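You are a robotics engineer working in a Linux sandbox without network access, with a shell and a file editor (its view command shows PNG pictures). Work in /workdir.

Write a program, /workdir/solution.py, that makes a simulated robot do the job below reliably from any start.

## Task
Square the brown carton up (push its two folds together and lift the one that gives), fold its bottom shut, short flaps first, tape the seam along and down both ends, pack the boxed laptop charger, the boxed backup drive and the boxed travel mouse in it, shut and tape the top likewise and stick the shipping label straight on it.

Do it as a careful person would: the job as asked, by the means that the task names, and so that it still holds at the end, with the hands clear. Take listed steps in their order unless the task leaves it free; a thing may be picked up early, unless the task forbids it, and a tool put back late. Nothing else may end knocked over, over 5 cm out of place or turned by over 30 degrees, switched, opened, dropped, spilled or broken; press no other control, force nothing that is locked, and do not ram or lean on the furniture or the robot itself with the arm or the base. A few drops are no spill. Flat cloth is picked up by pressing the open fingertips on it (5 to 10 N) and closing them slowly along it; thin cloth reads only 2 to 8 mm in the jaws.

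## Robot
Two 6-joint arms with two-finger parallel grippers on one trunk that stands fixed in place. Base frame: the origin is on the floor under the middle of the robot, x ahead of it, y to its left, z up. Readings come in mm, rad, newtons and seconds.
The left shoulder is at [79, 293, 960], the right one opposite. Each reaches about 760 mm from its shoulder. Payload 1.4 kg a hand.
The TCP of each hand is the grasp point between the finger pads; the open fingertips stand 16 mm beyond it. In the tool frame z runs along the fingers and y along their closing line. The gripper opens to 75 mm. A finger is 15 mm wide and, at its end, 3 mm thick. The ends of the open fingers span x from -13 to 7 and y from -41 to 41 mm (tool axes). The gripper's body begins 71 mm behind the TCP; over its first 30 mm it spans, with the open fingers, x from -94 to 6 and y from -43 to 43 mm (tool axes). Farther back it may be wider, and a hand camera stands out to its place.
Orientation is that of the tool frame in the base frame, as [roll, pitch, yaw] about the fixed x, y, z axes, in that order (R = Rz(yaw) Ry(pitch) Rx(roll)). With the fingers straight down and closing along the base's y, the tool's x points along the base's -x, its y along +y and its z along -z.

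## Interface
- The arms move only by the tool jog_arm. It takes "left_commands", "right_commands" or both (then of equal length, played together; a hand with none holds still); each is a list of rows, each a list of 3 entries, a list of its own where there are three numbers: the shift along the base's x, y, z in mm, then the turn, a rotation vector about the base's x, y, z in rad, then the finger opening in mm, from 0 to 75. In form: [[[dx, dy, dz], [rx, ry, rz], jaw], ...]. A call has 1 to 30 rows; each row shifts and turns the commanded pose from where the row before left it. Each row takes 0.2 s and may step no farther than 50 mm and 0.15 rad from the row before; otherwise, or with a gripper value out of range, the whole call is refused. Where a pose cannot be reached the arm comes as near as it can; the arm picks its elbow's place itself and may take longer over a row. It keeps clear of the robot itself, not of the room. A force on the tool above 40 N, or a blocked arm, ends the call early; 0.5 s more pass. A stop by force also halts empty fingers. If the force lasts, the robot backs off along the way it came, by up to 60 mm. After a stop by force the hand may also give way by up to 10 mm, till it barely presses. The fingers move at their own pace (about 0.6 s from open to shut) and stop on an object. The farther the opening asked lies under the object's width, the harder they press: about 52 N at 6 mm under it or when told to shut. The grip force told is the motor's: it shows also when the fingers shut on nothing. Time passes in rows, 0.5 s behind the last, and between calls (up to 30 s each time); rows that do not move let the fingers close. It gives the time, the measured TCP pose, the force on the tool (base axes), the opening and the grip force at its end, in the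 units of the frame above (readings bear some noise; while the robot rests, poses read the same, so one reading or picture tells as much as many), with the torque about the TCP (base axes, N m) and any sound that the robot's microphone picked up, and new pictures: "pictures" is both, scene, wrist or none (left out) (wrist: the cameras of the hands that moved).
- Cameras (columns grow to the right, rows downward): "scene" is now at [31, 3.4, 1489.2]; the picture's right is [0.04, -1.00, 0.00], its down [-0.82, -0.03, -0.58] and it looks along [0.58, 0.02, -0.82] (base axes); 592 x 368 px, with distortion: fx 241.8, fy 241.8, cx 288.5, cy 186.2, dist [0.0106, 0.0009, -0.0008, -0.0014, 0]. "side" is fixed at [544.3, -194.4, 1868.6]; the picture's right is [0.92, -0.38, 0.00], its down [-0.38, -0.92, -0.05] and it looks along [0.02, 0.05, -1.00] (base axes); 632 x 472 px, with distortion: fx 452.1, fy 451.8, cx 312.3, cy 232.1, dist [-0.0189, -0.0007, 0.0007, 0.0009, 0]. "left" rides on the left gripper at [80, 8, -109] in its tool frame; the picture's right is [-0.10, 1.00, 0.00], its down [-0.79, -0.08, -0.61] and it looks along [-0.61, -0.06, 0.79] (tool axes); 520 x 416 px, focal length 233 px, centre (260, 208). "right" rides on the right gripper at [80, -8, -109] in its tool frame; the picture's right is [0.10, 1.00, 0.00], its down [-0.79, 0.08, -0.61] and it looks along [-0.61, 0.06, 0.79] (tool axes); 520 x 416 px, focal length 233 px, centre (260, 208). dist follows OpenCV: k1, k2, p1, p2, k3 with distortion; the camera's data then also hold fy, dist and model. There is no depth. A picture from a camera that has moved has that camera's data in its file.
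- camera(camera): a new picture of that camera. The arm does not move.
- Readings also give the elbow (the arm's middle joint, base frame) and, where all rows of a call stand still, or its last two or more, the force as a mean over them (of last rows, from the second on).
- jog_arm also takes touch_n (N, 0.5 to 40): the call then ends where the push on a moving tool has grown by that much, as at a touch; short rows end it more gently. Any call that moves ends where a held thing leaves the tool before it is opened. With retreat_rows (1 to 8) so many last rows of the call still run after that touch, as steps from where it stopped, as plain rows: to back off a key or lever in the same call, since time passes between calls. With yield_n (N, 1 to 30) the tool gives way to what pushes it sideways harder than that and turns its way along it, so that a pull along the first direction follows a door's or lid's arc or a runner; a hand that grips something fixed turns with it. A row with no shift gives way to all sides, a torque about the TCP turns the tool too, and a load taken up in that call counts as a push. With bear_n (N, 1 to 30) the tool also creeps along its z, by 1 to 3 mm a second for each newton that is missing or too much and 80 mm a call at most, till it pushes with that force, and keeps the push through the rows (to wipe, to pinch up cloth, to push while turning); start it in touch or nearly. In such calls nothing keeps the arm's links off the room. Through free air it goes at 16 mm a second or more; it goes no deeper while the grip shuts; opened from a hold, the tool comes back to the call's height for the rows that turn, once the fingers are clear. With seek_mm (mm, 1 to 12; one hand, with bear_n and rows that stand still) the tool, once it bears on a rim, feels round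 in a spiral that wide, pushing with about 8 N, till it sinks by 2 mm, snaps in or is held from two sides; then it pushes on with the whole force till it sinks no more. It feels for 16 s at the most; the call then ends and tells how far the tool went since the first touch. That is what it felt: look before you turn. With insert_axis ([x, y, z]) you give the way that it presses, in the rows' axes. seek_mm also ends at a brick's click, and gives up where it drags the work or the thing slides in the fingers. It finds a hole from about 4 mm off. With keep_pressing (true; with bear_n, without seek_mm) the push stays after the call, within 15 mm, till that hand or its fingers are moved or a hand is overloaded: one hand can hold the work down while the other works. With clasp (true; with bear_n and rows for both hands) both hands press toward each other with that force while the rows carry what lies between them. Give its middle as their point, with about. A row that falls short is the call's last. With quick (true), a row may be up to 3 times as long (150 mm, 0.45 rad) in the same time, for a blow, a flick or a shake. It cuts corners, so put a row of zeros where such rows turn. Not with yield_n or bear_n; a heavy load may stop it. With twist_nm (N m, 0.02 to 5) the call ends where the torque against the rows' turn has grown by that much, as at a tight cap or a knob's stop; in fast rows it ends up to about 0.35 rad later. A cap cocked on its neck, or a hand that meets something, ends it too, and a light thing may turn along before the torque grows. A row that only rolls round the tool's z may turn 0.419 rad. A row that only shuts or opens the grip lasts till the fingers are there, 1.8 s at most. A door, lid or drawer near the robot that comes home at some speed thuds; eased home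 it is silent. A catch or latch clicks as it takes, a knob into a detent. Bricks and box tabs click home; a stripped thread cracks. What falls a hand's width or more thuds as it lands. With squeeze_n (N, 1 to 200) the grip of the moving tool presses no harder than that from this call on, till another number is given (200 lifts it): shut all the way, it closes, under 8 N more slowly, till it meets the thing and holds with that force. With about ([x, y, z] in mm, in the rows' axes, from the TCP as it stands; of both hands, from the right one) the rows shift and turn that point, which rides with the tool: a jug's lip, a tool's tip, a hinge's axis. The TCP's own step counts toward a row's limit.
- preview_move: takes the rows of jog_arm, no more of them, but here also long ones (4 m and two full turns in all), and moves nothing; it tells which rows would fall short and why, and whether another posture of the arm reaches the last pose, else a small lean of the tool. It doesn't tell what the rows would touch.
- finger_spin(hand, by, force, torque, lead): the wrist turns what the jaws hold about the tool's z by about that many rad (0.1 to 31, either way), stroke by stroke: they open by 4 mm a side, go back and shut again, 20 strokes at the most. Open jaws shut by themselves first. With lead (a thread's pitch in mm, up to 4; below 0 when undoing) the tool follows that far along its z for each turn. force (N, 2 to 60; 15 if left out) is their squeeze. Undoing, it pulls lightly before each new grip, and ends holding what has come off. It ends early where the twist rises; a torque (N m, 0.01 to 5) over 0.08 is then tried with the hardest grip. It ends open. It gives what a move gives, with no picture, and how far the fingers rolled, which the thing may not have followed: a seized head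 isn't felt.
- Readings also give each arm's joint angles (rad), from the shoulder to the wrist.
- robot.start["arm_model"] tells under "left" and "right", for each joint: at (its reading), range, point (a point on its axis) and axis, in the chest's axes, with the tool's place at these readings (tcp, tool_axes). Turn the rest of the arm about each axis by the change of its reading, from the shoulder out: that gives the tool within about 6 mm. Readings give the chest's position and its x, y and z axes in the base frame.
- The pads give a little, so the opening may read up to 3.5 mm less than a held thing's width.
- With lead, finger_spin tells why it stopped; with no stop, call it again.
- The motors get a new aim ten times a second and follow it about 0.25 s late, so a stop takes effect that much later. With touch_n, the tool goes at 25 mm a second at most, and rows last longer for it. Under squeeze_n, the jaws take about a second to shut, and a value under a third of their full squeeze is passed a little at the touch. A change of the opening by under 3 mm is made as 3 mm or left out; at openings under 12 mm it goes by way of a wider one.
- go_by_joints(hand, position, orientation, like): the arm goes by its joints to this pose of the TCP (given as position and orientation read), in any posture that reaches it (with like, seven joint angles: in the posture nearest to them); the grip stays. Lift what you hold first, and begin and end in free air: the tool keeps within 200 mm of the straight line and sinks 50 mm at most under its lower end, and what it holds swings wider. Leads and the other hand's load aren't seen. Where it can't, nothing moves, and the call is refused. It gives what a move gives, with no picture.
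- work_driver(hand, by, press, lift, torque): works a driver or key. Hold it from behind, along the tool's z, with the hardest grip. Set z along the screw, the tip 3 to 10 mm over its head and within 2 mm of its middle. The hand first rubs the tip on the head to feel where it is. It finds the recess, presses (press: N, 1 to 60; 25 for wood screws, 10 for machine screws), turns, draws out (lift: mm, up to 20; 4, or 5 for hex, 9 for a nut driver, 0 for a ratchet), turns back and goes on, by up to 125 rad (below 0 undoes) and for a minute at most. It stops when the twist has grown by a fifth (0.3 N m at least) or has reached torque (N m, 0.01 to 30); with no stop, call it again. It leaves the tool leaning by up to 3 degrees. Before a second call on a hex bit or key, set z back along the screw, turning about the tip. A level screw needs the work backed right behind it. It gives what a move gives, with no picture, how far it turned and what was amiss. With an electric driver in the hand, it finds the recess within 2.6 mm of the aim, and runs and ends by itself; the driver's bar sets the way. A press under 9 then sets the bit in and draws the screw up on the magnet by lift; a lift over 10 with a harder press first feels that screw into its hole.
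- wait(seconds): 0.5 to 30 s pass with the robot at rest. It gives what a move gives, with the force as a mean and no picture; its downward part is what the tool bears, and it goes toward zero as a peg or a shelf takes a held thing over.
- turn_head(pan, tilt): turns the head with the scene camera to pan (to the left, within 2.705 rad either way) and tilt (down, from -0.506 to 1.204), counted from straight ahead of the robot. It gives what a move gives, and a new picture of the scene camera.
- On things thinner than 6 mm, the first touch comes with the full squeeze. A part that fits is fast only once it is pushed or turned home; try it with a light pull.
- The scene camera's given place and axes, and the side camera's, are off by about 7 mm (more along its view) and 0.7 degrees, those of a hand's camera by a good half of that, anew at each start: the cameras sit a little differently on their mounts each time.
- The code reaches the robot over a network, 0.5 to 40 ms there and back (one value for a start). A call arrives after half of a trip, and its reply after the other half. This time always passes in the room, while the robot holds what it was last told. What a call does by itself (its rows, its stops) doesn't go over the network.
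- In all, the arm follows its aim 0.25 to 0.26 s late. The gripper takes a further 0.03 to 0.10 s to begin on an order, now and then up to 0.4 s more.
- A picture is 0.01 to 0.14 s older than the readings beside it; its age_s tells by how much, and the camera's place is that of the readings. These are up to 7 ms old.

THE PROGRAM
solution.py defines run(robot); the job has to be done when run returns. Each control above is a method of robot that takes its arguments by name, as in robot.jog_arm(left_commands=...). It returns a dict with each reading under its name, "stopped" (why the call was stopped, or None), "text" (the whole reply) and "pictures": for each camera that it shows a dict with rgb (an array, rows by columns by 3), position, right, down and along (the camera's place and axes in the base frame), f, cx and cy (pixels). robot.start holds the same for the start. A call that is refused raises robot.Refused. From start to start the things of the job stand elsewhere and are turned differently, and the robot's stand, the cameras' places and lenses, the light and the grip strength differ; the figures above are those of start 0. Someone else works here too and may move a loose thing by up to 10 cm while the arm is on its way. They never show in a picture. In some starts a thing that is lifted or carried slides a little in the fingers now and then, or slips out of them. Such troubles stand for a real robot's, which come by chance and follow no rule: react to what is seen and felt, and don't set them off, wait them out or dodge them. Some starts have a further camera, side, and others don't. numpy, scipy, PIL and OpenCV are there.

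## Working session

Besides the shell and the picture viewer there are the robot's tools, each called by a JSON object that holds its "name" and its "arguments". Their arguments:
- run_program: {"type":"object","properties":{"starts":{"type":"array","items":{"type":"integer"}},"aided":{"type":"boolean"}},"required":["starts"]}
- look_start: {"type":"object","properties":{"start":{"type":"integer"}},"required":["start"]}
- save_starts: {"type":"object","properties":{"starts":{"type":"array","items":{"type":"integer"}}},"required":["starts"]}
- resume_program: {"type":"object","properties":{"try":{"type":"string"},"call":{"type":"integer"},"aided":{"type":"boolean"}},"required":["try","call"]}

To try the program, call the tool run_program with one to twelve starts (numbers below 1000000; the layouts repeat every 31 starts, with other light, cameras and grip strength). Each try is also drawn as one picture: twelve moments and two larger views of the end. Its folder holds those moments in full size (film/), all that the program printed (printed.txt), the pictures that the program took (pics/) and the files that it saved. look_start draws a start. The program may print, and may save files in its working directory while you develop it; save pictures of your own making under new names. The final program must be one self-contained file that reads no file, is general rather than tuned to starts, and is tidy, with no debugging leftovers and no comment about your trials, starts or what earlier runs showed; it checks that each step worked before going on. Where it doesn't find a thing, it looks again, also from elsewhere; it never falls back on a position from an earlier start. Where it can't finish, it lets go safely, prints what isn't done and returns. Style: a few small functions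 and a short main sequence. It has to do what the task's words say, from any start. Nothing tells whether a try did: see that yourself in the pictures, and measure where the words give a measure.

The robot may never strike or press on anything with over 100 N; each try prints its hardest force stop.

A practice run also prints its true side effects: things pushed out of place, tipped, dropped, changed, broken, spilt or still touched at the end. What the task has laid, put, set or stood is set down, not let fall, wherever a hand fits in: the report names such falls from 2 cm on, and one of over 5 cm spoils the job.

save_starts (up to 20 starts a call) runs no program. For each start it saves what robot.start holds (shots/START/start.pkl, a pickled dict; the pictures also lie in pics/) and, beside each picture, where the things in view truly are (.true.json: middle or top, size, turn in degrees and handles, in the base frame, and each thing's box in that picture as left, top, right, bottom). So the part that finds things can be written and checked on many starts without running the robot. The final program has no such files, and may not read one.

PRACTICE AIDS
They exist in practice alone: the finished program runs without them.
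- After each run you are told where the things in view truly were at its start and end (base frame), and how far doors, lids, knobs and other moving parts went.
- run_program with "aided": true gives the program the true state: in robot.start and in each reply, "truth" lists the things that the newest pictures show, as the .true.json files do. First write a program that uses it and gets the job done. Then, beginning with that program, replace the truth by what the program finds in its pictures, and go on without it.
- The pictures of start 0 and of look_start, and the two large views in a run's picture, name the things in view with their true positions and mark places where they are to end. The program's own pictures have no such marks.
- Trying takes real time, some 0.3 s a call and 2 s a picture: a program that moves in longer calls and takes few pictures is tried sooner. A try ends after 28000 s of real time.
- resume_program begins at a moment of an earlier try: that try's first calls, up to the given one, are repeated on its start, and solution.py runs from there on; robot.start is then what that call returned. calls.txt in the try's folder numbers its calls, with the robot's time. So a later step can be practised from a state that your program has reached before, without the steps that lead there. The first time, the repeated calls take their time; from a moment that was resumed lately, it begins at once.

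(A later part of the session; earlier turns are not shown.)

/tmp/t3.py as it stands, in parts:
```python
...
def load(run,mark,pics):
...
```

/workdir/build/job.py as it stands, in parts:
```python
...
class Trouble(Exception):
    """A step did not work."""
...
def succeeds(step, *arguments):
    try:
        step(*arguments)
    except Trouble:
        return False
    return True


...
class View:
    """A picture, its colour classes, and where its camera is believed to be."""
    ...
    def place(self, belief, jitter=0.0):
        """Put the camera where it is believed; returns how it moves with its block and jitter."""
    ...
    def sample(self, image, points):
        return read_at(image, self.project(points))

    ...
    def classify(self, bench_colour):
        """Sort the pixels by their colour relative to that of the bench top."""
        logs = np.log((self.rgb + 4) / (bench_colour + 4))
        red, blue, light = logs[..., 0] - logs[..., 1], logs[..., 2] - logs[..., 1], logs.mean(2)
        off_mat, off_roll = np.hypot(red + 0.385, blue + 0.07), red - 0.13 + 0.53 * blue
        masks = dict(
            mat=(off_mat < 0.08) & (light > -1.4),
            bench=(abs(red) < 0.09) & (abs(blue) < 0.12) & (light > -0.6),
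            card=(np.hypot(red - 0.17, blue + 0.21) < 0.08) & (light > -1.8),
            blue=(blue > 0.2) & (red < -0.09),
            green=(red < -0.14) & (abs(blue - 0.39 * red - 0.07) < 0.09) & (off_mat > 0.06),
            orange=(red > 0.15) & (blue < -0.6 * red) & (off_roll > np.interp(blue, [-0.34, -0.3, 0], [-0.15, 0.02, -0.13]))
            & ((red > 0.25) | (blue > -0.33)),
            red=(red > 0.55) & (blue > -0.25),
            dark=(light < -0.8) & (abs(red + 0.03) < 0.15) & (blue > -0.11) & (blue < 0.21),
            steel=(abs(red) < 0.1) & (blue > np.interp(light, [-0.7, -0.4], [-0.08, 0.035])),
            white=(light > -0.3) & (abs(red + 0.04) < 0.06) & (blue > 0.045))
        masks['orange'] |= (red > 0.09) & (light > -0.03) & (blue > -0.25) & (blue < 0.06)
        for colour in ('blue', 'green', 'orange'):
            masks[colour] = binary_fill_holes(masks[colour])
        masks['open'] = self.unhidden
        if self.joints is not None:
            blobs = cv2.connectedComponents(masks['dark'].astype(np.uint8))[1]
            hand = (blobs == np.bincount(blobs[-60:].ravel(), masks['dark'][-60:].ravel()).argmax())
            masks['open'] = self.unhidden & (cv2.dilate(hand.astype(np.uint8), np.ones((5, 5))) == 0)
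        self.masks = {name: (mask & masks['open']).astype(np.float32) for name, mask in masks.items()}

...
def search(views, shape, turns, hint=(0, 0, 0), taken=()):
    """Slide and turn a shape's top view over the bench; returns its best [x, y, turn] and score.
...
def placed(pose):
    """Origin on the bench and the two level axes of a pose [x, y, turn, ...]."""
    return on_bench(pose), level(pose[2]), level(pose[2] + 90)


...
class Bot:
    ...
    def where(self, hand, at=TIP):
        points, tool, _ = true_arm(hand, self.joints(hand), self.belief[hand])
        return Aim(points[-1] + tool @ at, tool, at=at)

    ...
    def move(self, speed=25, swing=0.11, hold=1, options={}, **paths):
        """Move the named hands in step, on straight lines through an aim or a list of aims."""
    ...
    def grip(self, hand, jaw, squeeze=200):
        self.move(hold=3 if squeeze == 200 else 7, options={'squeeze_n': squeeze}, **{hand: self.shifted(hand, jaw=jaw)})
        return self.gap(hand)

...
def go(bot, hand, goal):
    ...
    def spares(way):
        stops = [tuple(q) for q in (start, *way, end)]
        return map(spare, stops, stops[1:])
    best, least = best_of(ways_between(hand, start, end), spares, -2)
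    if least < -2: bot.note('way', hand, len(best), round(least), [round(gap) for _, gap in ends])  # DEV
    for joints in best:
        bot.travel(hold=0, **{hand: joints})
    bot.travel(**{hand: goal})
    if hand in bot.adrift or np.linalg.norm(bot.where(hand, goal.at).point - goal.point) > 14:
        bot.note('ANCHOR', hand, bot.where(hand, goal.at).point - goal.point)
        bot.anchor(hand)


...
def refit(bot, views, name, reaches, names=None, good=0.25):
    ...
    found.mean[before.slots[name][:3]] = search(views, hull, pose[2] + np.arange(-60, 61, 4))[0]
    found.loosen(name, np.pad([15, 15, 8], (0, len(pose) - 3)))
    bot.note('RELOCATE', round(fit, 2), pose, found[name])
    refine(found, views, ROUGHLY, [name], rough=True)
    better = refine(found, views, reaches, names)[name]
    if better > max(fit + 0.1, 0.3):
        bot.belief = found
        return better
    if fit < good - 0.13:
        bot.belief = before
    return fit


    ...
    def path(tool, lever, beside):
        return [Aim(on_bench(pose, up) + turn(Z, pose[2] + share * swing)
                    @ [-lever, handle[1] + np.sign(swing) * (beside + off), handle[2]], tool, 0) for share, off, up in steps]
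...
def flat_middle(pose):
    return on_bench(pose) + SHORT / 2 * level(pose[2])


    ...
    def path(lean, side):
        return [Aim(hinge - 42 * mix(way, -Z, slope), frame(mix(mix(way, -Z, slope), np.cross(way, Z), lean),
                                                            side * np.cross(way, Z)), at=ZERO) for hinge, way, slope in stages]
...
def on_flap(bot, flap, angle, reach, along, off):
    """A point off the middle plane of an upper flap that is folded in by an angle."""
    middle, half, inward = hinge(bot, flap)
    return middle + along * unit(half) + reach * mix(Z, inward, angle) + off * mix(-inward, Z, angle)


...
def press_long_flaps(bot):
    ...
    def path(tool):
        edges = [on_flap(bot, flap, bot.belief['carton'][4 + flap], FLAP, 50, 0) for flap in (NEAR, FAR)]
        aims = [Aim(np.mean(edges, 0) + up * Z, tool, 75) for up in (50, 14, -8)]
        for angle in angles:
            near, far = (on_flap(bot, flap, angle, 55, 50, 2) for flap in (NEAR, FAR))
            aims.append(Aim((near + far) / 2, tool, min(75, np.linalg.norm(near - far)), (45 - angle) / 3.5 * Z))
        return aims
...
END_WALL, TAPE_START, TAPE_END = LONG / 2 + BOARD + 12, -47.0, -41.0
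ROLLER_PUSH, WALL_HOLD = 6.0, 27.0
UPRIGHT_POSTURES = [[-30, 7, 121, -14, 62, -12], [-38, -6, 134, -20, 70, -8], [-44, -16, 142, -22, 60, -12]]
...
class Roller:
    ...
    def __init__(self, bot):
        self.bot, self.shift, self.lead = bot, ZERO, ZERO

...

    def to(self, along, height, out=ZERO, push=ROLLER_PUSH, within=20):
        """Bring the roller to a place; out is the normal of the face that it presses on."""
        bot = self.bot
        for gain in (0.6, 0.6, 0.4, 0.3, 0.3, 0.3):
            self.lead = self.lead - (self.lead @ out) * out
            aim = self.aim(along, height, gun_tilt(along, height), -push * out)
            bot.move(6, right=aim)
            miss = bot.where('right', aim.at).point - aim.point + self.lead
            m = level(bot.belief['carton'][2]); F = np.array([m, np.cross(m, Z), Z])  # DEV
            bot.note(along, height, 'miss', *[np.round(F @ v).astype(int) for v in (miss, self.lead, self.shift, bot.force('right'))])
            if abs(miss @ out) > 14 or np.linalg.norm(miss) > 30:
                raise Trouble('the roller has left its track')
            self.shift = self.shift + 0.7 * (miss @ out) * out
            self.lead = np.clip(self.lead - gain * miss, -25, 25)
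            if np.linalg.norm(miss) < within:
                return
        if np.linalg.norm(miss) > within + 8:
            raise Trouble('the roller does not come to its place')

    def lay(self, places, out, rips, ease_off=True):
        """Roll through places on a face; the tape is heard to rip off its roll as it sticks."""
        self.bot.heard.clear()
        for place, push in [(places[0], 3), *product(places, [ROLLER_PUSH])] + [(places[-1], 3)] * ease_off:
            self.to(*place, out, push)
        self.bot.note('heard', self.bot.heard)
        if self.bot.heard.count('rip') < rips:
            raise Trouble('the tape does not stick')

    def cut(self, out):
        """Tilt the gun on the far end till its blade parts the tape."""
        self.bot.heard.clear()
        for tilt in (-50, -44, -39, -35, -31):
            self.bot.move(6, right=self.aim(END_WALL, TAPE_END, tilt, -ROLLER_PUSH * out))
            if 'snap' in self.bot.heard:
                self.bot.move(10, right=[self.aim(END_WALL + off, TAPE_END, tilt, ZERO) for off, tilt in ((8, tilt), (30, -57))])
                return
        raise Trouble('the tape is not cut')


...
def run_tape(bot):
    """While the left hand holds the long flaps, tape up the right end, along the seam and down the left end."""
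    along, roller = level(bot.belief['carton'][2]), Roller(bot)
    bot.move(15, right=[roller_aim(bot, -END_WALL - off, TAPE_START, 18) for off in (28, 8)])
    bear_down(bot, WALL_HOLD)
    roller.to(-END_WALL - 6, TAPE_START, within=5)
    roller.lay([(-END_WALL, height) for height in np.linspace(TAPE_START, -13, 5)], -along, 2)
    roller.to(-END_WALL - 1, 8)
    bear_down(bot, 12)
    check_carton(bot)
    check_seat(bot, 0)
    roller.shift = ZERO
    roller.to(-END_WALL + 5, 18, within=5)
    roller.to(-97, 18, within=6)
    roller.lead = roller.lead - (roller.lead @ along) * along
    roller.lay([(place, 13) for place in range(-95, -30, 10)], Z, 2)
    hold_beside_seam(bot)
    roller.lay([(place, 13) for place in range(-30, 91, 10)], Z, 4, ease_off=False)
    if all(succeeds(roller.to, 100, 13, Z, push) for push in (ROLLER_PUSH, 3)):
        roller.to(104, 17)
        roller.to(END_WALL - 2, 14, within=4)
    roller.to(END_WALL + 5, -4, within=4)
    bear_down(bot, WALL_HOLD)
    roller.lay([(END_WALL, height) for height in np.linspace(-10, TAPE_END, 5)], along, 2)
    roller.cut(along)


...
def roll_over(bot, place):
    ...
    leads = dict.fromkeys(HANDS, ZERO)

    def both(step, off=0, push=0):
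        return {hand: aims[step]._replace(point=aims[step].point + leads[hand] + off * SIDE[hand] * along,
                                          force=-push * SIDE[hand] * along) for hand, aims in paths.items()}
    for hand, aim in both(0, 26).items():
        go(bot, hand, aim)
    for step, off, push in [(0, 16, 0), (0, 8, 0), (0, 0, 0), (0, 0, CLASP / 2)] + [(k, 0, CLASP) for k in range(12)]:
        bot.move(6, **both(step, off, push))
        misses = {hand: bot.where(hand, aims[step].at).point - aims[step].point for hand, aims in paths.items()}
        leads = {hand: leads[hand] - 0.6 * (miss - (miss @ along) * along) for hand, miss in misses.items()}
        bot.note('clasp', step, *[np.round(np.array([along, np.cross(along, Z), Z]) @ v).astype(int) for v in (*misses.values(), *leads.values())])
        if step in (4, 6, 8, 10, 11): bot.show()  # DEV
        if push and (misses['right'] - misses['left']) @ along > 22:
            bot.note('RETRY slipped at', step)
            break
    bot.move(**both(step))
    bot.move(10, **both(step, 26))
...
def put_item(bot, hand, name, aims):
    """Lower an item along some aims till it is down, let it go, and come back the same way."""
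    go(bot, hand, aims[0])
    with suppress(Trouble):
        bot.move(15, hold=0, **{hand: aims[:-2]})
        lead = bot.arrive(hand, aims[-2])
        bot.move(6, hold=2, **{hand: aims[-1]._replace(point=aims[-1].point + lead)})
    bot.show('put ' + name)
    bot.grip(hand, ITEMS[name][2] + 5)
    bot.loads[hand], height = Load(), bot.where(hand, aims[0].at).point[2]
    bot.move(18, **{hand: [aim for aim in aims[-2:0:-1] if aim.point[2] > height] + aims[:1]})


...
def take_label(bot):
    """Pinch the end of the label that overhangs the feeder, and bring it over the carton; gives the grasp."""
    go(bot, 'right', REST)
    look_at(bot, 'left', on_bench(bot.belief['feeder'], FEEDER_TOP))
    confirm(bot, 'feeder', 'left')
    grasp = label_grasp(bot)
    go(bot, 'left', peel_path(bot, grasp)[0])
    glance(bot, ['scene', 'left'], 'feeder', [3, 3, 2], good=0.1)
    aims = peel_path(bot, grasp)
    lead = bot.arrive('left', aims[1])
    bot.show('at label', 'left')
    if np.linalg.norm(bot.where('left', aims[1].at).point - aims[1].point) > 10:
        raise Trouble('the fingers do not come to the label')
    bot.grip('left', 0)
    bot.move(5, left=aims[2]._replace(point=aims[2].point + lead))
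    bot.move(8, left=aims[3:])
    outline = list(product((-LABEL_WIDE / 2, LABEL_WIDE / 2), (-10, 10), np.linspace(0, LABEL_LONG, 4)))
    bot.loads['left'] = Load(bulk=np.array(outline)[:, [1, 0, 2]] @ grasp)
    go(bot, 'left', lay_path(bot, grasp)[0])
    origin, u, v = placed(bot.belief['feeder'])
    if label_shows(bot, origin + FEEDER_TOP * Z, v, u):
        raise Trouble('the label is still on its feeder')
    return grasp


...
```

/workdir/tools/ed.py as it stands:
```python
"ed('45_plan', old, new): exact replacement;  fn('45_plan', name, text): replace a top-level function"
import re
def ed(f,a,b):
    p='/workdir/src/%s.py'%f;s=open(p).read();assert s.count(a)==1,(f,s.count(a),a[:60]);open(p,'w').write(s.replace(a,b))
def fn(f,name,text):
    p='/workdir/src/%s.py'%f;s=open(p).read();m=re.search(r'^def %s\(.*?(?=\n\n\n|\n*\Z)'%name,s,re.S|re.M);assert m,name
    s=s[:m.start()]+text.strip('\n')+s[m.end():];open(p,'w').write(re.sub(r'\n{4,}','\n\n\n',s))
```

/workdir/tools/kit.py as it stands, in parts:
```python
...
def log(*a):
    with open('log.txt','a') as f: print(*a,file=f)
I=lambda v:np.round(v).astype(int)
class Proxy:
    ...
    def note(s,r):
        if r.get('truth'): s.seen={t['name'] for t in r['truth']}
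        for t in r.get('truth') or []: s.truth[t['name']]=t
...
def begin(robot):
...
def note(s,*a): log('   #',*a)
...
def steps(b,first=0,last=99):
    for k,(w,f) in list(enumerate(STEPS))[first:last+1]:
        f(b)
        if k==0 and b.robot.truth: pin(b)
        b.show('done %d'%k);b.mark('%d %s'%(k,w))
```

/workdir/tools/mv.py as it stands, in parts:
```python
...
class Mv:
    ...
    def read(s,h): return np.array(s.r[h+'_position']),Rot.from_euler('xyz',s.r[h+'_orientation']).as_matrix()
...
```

View /workdir/v/a.png

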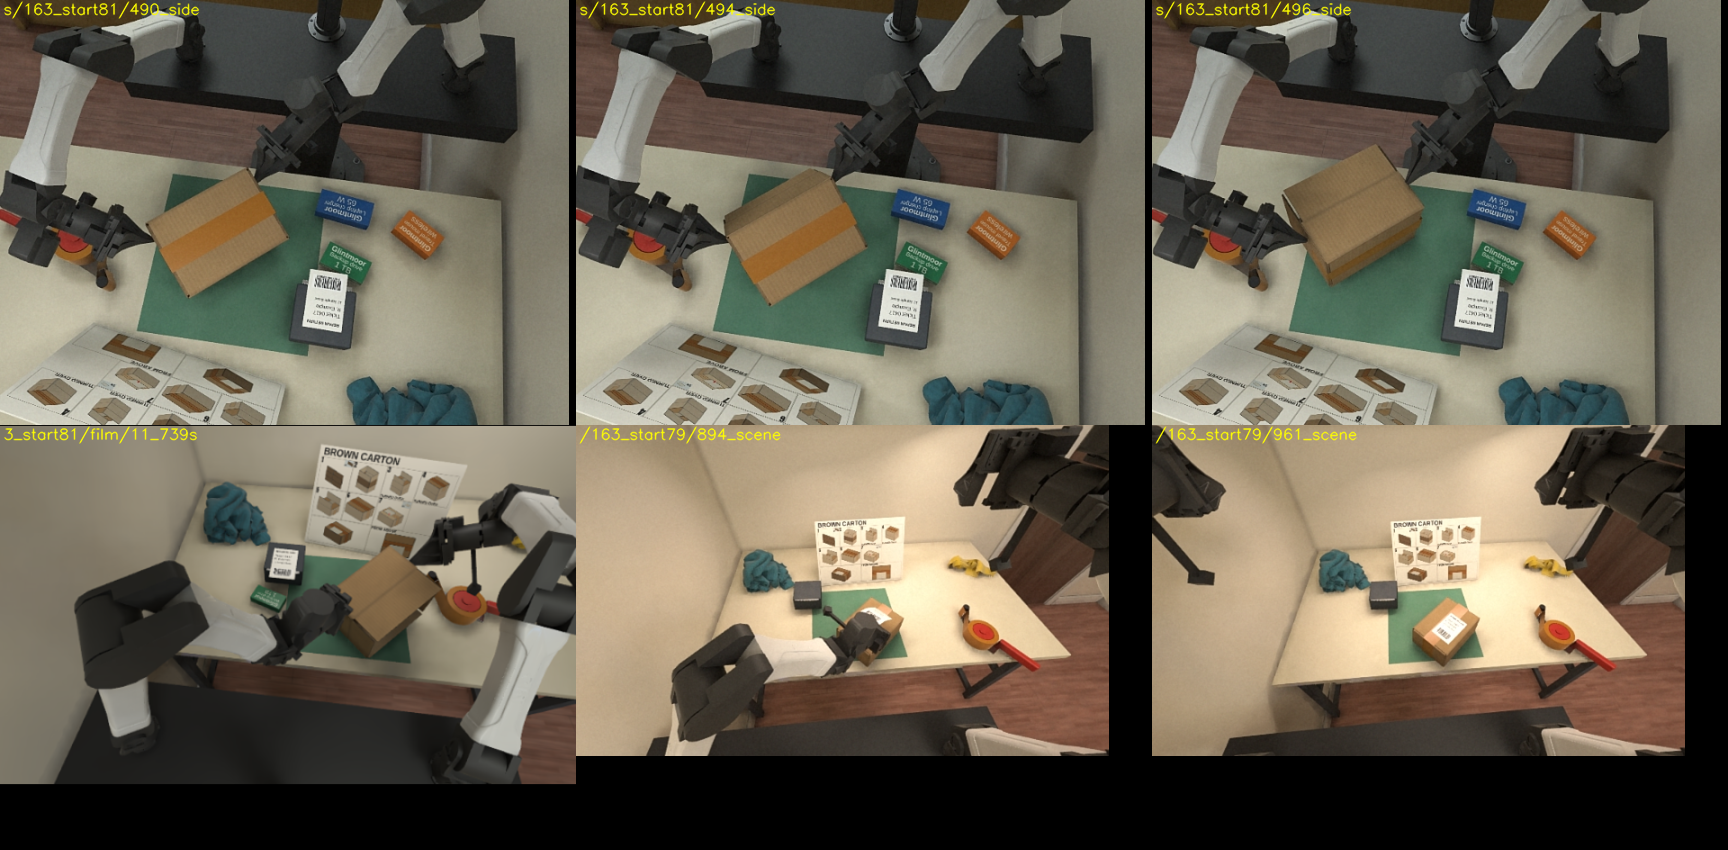

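```bash
cd /workdir; cat > /tmp/t6.py <<'EOF'
import sys,json; sys.path.insert(0,'/workdir/tools')
from kit import *
from PIL import Image
for r in sorted(glob.glob('/workdir/runs/1[456][3568]_start*')):
    t=open(r+'/log.txt').read() if os.path.exists(r+'/log.txt') else ''
    m=re.search(r'MARK 0.*call (\d+) t ([\d.]+)',t)
    if not m: continue
    try: d=pickle.load(open(r+'/mark_%.1f.pkl'%float(m[2]),'rb'))[0]
    except Exception as e: continue
    f=sorted(glob.glob(r+'/pics/*_scene.png'),key=lambda f:int(os.path.basename(f).split('_')[0]))[1]
    p=json.load(open(f[:-4]+'.json')); p['rgb']=np.array(Image.open(f).convert('RGB'))
    w=View('scene',p); B=d['belief']; w.place(B); bc=d['bench_colours']['scene']; w.classify(bc)
    o,u,v=placed(B['feeder']); F=np.array([[o+75*Z+a*u+c*v for a in range(-28,29,7)] for c in range(-45,46,9)])
    C=flat_middle(B['carton'])+7*Z+(F-F.mean((0,1)))
    L=np.log((w.rgb+4)/(bc+4)).astype(np.float32); s=w.sample(L,F).reshape(-1,3); c=w.sample(L,C).reshape(-1,3)
    fit=re.findall(r'fit (?:confirm|glance) feeder ([\d.]+)',t)
    print(os.path.basename(r)[:12],I(bc),'w%.2f'%w.sample(w.masks['white'],F).mean(),'red %.2f blue %.2f B %.2f %.2f cardB %.2f'%(np.median(s[:,0]-s[:,1]),np.median(s[:,2]-s[:,1]),*np.percentile(s[:,2],[20,50]),np.median(c[:,2])),fit)
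EOF
python3 /tmp/t6.py
```

```text
143_start46 [160 153 132] w0.97 red -0.03 blue 0.09 B 0.16 0.27 cardB -0.70 []
143_start52 [172 166 150] w1.00 red -0.03 blue 0.09 B 0.19 0.32 cardB -0.67 []
146_start55 [175 159 131] w0.96 red -0.03 blue 0.08 B 0.06 0.17 cardB -0.76 []
146_start56 [179 170 147] w0.99 red -0.04 blue 0.11 B 0.18 0.33 cardB -0.63 []
146_start57 [180 171 153] w1.00 red -0.04 blue 0.09 B 0.15 0.28 cardB -0.66 ['0.62', '0.24']
146_start58 [195 184 157] w0.96 red -0.03 blue 0.09 B 0.05 0.17 cardB -0.72 ['0.66', '0.42']
146_start59 [190 178 148] w0.97 red -0.03 blue 0.10 B 0.11 0.24 cardB -0.68 ['0.59', '0.25']
146_start60 [181 175 152] w1.00 red -0.04 blue 0.11 B 0.21 0.32 cardB -0.61 []
146_start61 [165 155 128] w0.98 red -0.03 blue 0.09 B 0.21 0.33 cardB -0.61 ['0.39', '0.34']
146_start62 [178 167 138] w1.00 red -0.04 blue 0.09 B 0.22 0.32 cardB -0.64 []
146_start82 [197 191 167] w1.00 red -0.04 blue 0.11 B 0.20 0.27 cardB -0.68 ['0.53', '0.17']
148_start55 [175 159 131] w0.96 red -0.03 blue 0.08 B 0.06 0.17 cardB -0.76 []
148_start56 [179 170 147] w0.99 red -0.04 blue 0.11 B 0.20 0.34 cardB -0.63 []
148_start60 [181 175 152] w1.00 red -0.04 blue 0.11 B 0.21 0.32 cardB -0.61 []
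148_start62 [178 167 138] w1.00 red -0.04 blue 0.09 B 0.22 0.32 cardB -0.64 []
148_start63 [189 178 149] w0.98 red -0.03 blue 0.10 B 0.13 0.24 cardB -0.69 ['0.72', '0.41']
148_start64 [208 213 195] w1.00 red -0.02 blue 0.09 B 0.11 0.20 cardB -0.66 []
148_start65 [201 186 157] w0.99 red -0.04 blue 0.10 B 0.17 0.27 cardB -0.65 ['0.41', '0.35']
148_start66 [202 189 156] w1.00 red -0.04 blue 0.09 B 0.02 0.16 cardB -0.71 ['0.65', '0.36']
148_start67 [192 180 155] w1.00 red -0.04 blue 0.10 B 0.18 0.28 cardB -0.64 []
148_start84 [180 178 158] w1.00 red -0.02 blue 0.07 B 0.11 0.22 cardB -0.72 []
155_start68 [229 224 192] w0.98 red -0.02 blue 0.14 B 0.07 0.20 cardB -0.67 []
155_start69 [189 175 139] w1.00 red -0.03 blue 0.09 B 0.16 0.26 cardB -0.68 ['0.69', '0.54']
155_start70 [199 190 163] w0.99 red -0.03 blue 0.09 B 0.17 0.26 cardB -0.68 []
155_start71 [209 202 169] w0.99 red -0.03 blue 0.10 B 0.13 0.24 cardB -0.69 ['0.50', '0.37']
155_start72 [218 209 178] w1.00 red -0.04 blue 0.12 B 0.15 0.25 cardB -0.65 ['0.41', '0.30']
155_start73 [206 194 168] w0.99 red -0.05 blue 0.12 B 0.18 0.32 cardB -0.63 ['0.27', '0.16']
155_start74 [191 183 158] w1.00 red -0.03 blue 0.09 B 0.24 0.30 cardB -0.62 ['0.45', '0.30']
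155_start75 [250 239 216] w0.96 red -0.02 blue 0.09 B -0.03 0.08 cardB -0.80 []
155_start76 [178 169 145] w1.00 red -0.03 blue 0.09 B 0.18 0.30 cardB -0.62 ['0.32', '0.22']
155_start77 [189 183 165] w0.99 red -0.03 blue 0.09 B 0.13 0.27 cardB -0.66 []
163_start68 [228 224 192] w0.98 red -0.02 blue 0.14 B 0.07 0.20 cardB -0.67 []
163_start70 [199 190 163] w0.99 red -0.03 blue 0.09 B 0.17 0.26 cardB -0.68 ['0.59', '0.28']
163_start75 [250 239 216] w0.96 red -0.02 blue 0.09 B -0.03 0.08 cardB -0.80 []
163_start77 [189 183 165] w0.99 red -0.03 blue 0.09 B 0.13 0.27 cardB -0.66 []
163_start78 [180 177 154] w1.00 red -0.02 blue 0.11 B 0.17 0.29 cardB -0.66 ['0.33', '0.21']
163_start79 [248 220 177] w0.35 red -0.11 blue 0.17 B 0.18 0.28 cardB -0.60 ['0.20', '0.07', '0.11']
163_start80 [192 182 155] w1.00 red -0.04 blue 0.10 B 0.17 0.29 cardB -0.62 ['0.30', '0.06', '0.15']
163_start81 [160 154 133] w0.98 red -0.03 blue 0.09 B 0.14 0.28 cardB -0.68 []
163_start83 [208 198 173] w1.00 red -0.05 blue 0.11 B 0.14 0.29 cardB -0.63 ['0.39', '0.23']
163_start85 [171 169 145] w0.99 red -0.03 blue 0.09 B 0.15 0.23 cardB -0.66 ['0.60', '0.37']
```

```bash
cd /workdir; cat > /tmp/e5.py <<'EOF'
import sys; sys.path.insert(0,'tools')
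from ed import *
ed('66_tape',"ROLLER_PUSH, WALL_HOLD = 6.0, 27.0","ROLLER_PUSHES, WALL_HOLD = (6.0, 8.5, 11.0), 27.0")
ed('66_tape',"self.bot, self.shift, self.lead = bot, ZERO, ZERO","self.bot, self.shift, self.lead, self.push = bot, ZERO, ZERO, 0")
ed('66_tape',"out=ZERO, push=ROLLER_PUSH, within=20","out=ZERO, push=0, within=20")
ed('66_tape',"product(places, [ROLLER_PUSH])","product(places, [self.push])")
ed('66_tape',"-ROLLER_PUSH * out","-self.push * out")
ed('66_tape',"for push in (ROLLER_PUSH, 3)","for push in (roller.push, 3)")
ed('66_tape','''    def cut(self, out):''','''    def begin(self, out):
        """Roll up the right end; if the tape does not take hold, do it anew with a harder push."""
        for push in ROLLER_PUSHES:
            self.push = push
            self.to(-END_WALL - 6, TAPE_START, within=5)
            self.lay([(-END_WALL, height) for height in np.linspace(TAPE_START, -13, 5)], out, 0)
            if 'rip' in self.bot.heard:
                return
            self.bot.note('RETRY harder')
        raise Trouble('the tape does not take hold')

    def cut(self, out):''')
ed('66_tape',"""    roller.to(-END_WALL - 6, TAPE_START, within=5)
    roller.lay([(-END_WALL, height) for height in np.linspace(TAPE_START, -13, 5)], -along, 2)
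""","""    roller.begin(-along)
""")
ed('66_tape',"TAPE_END, 5)], along, 2)","TAPE_END, 5)], along, 0)")
ed('64_flaps',"edges = [on_flap(bot, flap, bot.belief['carton'][4 + flap], FLAP, 50, 0)","edges = [on_flap(bot, flap, min(bot.belief['carton'][4 + flap], 42), FLAP, 50, 0)")
ed('20_sight',"(abs(red + 0.04) < 0.06) & (blue > 0.045)","(abs(red + 0.07) < 0.09) & (blue > 0.045)")
ed('70_pack',"bot.grip(hand, ITEMS[name][2] + 5)","bot.grip(hand, max(ITEMS[name][2], bot.gap(hand) + 1) + 5)")
ed('68_turn',"""        bot.move(6, **both(step, off, push))
""","""        succeeds(partial(bot.move, 6, **both(step, off, push)))
""")
ed('50_survey',"if fit < good - 0.13:","if fit < max(good - 0.13, 0.13):")
ed('72_label',"good=0.1)","good=0.13)")
ed('45_plan',"""    if hand in bot.adrift or np.linalg.norm(bot.where(hand, goal.at).point - goal.point) > 14:
        bot.note('ANCHOR', hand, bot.where(hand, goal.at).point - goal.point)
""","""    miss = bot.where(hand, goal.at).point - goal.point
    if hand in bot.adrift or np.linalg.norm(miss * [1.7, 1.7, 1]) > 14:
        bot.note('ANCHOR', hand, miss)
""")
EOF
python3 /tmp/e5.py; grep -n "ROLLER_PUSH" src/*.py; grep "MARK" runs/163_start68/log.txt | tail -1;  grep "MARK" runs/163_start81/log.txt | tail -1; tools/seg 163_start77 "MARK 4" "MARK 6" 150 | grep -E "TROUBLE|RELOC|fit watch|RETRY|> |clasp (0|11)|lying" | cut -c1-150; tools/sol <<'EOF'
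steps(b,5,5)
EOF
```

```text
src/66_tape.py:6:ROLLER_PUSHES, WALL_HOLD = (6.0, 8.5, 11.0), 27.0
src/66_tape.py:106:        for push in ROLLER_PUSHES:
MARK 4 fold the long bottom flaps call 299 t 502.5
MARK 5 tape the bottom call 436 t 709.6
 TROUBLE stopped in row 27 (right hand): the held thing left the tool; the commanded pose is now the measured [] [array([492, -565, 992])]
 # fit watch_carton carton 0.72 [465.2 -171.5 131. 0.2 77.9 78.9 90. 90. ] ERR along -2.9 across -2.5 yaw -0.2
 > done 5 [401 -217 861] yaw -49 tilt 90 bbf=90.3 fbf=90.2 lbf=90 lw=89.9 rbf=90 
 # clasp 0 [16 2 4] [-14 -2 -4] [0 -1 -2] [0 1 2]
 # clasp 0 [8 0 2] [-7 0 -2] [0 -1 -4] [0 1 4]
 # clasp 0 [0 0 1] [2 -1 0] [0 -1 -4] [0 2 4]
 # clasp 0 [-3 -1 3] [4 -1 0] [0 0 -6] [0 2 4]
 # clasp 0 [-4 0 1] [3 0 2] [0 0 -7] [0 2 2]
 > [420 -200 896] yaw -50 tilt 101 bbf=90.2 fbf=90.2 lbf=89.9 lw=89.9 rbf=89.9 
 > [436 -187 929] yaw -50 tilt 126 bbf=90.2 fbf=90.2 lbf=89.9 lw=89.9 rbf=89.9 
 > [444 -175 939] yaw -50 tilt 133 bbf=90.2 fbf=90.2 lbf=89.9 lw=89.9 rbf=89.9 
 > [453 -167 929] yaw -50 tilt 137 bbf=90.2 fbf=90.2 lbf=89.9 lw=89.9 rbf=89.9 
 # clasp 11 [-2 1 -1] [5 2 12] [0 -3 -5] [0 -1 -13]
 > [455 -165 929] yaw -50 tilt 138 bbf=90.2 fbf=90.2 lbf=89.9 lw=89.9 rbf=89.9 
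 # fit watch_carton carton 0.41 [499.1 -125.5 136.3] 
 # RELOCATE 0.41 [462. -170. 131.] [535. -125. 179.]
 # fit watch_carton carton 0.49 [499.8 -125.1 136.9] 
MARK lying call 448 t 721.4
 # fit watch_carton carton 0.68 [454.2 -170. 132.1 0.6 2.2 0.3 1. -5.1] ERR along -1.9 across -4.4 yaw -0.6
 > done 6 [507 -113 787] yaw -47 tilt 90 bbf=90.2 fbf=90.2 ftf=-7.4 lw=89.9 rbf=89.9 
```

{"name": "resume_program", "arguments": {"try": "163_start68", "call": 299, "aided": true}}

```text
start 68: the program ran to its end; ended at 960 s after 233 calls; force stops 0; side effects: none; picture: runs/164_start68/film.png
truly, at the start (base frame, mm): boxed laptop charger middle [406.0, 197.0, 757.0], turned 102.0 degrees; brown carton inside top [462.0, -101.0, 818.0], turned -79.0 degrees; boxed backup drive middle [515.0, 175.0, 752.0], turned 75.0 degrees; boxed travel mouse middle [494.0, 335.0, 758.0], turned -86.0 degrees; shipping label middle [627.0, 175.0, 815.0], turned -99.0 degrees; brown carton left bottom flap middle [416.0, -79.0, 748.0], turned to 0.0 degrees (shut 90.0, open 0.0); brown carton front bottom flap middle [418.0, -110.0, 742.0], turned to 0.0 degrees (shut 90.0, open 0.0); brown carton left wall middle [494.0, -63.0, 748.0], turned to 2.0 degrees (shut 90.0, open 0.0); brown carton back bottom flap middle [448.0, -257.0, 751.0], turned to 0.0 degrees (shut 90.0, open 0.0); brown carton left top flap middle [573.0, -48.0, 748.0], turned to 0.0 degrees (shut 90.0, open 0.0); brown carton back wall middle [530.0, -240.0, 751.0], turned to 178.0 degrees (shut 90.0, open 0.0); label feeder middle [653.0, 172.0, 777.0], turned -99.0 degrees; brown carton front top flap middle [583.0, -76.0, 742.0], turned to 0.0 degrees (shut 90.0, open 0.0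)
truly, at the end (base frame, mm): brown carton middle [415.0, -226.0, 861.0], turned -49.0 degrees; boxed laptop charger middle [406.0, 197.0, 757.0], turned 102.0 degrees; brown carton inside top [473.0, -175.0, 901.0], turned -49.0 degrees; boxed backup drive middle [515.0, 175.0, 752.0], turned 75.0 degrees; boxed travel mouse middle [494.0, 335.0, 758.0], turned -86.0 degrees; shipping label middle [627.0, 175.0, 815.0], turned -99.0 degrees; brown carton left bottom flap middle [428.0, -124.0, 903.0], turned to 90.0 degrees (shut 90.0, open 0.0); brown carton front bottom flap middle [444.0, -200.0, 907.0], turned to 90.2 degrees (shut 90.0, open 0.0); brown carton left wall middle [403.0, -95.0, 861.0], turned to 89.7 degrees (shut 90.0, open 0.0); brown carton back bottom flap middle [502.0, -150.0, 907.0], turned to 90.3 degrees (shut 90.0, open 0.0); brown carton right bottom flap middle [518.0, -227.0, 903.0], turned to 90.0 degrees (shut 90.0, open 0.0); brown carton back wall middle [531.0, -125.0, 861.0], turned to 90.3 degrees (shut 90.0, open 0.0); brown carton right wall middle [543.0, -256.0, 861.0], turned to 89.7 degrees (shut 90.0, open 0.0); brown carton left top flap middle [403.0, -95.0, 782.0], turned to 0.1 degrees (shut 90.0, open 0.0); brown carton front top flap middle [415.0, -225.0, 778.0], turned to 0.5 degrees (shut 90.0, open 0.0); brown carton right top flap middle [543.0, -256.0, 782.0], turned to -0.1 degrees (shut 90.0, open 0.0)
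truly, parts that move: brown carton left bottom flap turns from 90 (shut) to 0 (open) degrees: 0 at the start, 0 to 90 on the way, 90 at the end; brown carton front bottom flap turns from 90 (shut) to 0 (open) degrees: 0 at the start, -7.4 to 90.3 on the way, 90.2 at the end; brown carton left wall turns from 90 (shut) to 0 (open) degrees: 2 at the start, 2 to 135 on the way, 89.7 at the end; brown carton back bottom flap turns from 90 (shut) to 0 (open) degrees: 0 at the start, -24 to 90.3 on the way, 90.3 at the end; brown carton left top flap turns from 90 (shut) to 0 (open) degrees: 0 at the start, 0 to 3.6 on the way, 0.1 at the end; brown carton back wall turns from 90 (shut) to 0 (open) degrees: 178 at the start, 45 to 178 on the way, 90.3 at the end; brown carton front top flap turns from 90 (shut) to 0 (open) degrees: 0 at the start, -1.9 to 5.9 on the way, 0.5 at the end; brown carton back top flap turns from 90 (shut) to 0 (open) degrees: 0 at the start, -0.3 to 3.2 on the way, 1 at the end
```

```bash
cd /workdir; grep -E "RETRY|heard|LIFT|FAILED|MARK|NO STATE|# -120|seat" runs/164_start68/log.txt | sed -E 's/ +/ /g; s/\[ /[/g' | cut -c1-140; cat runs/164_start68/printed.txt | tail -3
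```

```text
 # seat 0.63 [-0.7 -0.3] 0
 # RETRY gun stopped in row 30 (right hand): the held thing left the tool; the commanded pose is now the measured one
 # seat 0.53 [-0.2 -0.1] 0
 # RETRY gun stopped in row 13 (right hand): the held thing left the tool; the commanded pose is now the measured one
 # seat 0.68 [-0.6 -0.4] 0
 # seat 0.55 [-0.3 -1. ] 91
 # -120.5 -47.0 miss [-1 1 -2] [0 1 1] [0 0 0] [-6 1 -3]
 # -120.5 -47.0 miss [3 1 3] [0 0 2] [-1 0 0] [-5 0 -5]
 # -120.5 -38.5 miss [2 0 -2] [0 0 1] [1 0 0] [-5 0 -4]
 # -120.5 -30.0 miss [2 0 -1] [0 0 2] [3 0 0] [-6 1 -5]
 # -120.5 -21.5 miss [1 0 0] [0 0 3] [4 0 0] [-6 0 -6]
 # -120.5 -13.0 miss [0 1 1] [0 0 3] [4 0 0] [-5 0 -6]
 # -120.5 -13.0 miss [1 1 1] [0 -1 2] [4 0 0] [-7 2 -3]
 # heard ['rip', 'rip', 'rip']
 # seat 0.44 [-1.1 2.4] 92
 # heard ['rip', 'rip', 'rip', 'rip']
 # heard ['rip', 'rip', 'rip', 'rip', 'rip', 'rip']
 # heard ['rip', 'rip', 'rip']
 ~ heard: snap
MARK 5 tape the bottom call 532 t 959.6
```

```bash
cd /workdir; tools/sol <<'EOF'
steps(b)
EOF
cp -r src backup/src_w24b
```

```text
(no output)
```

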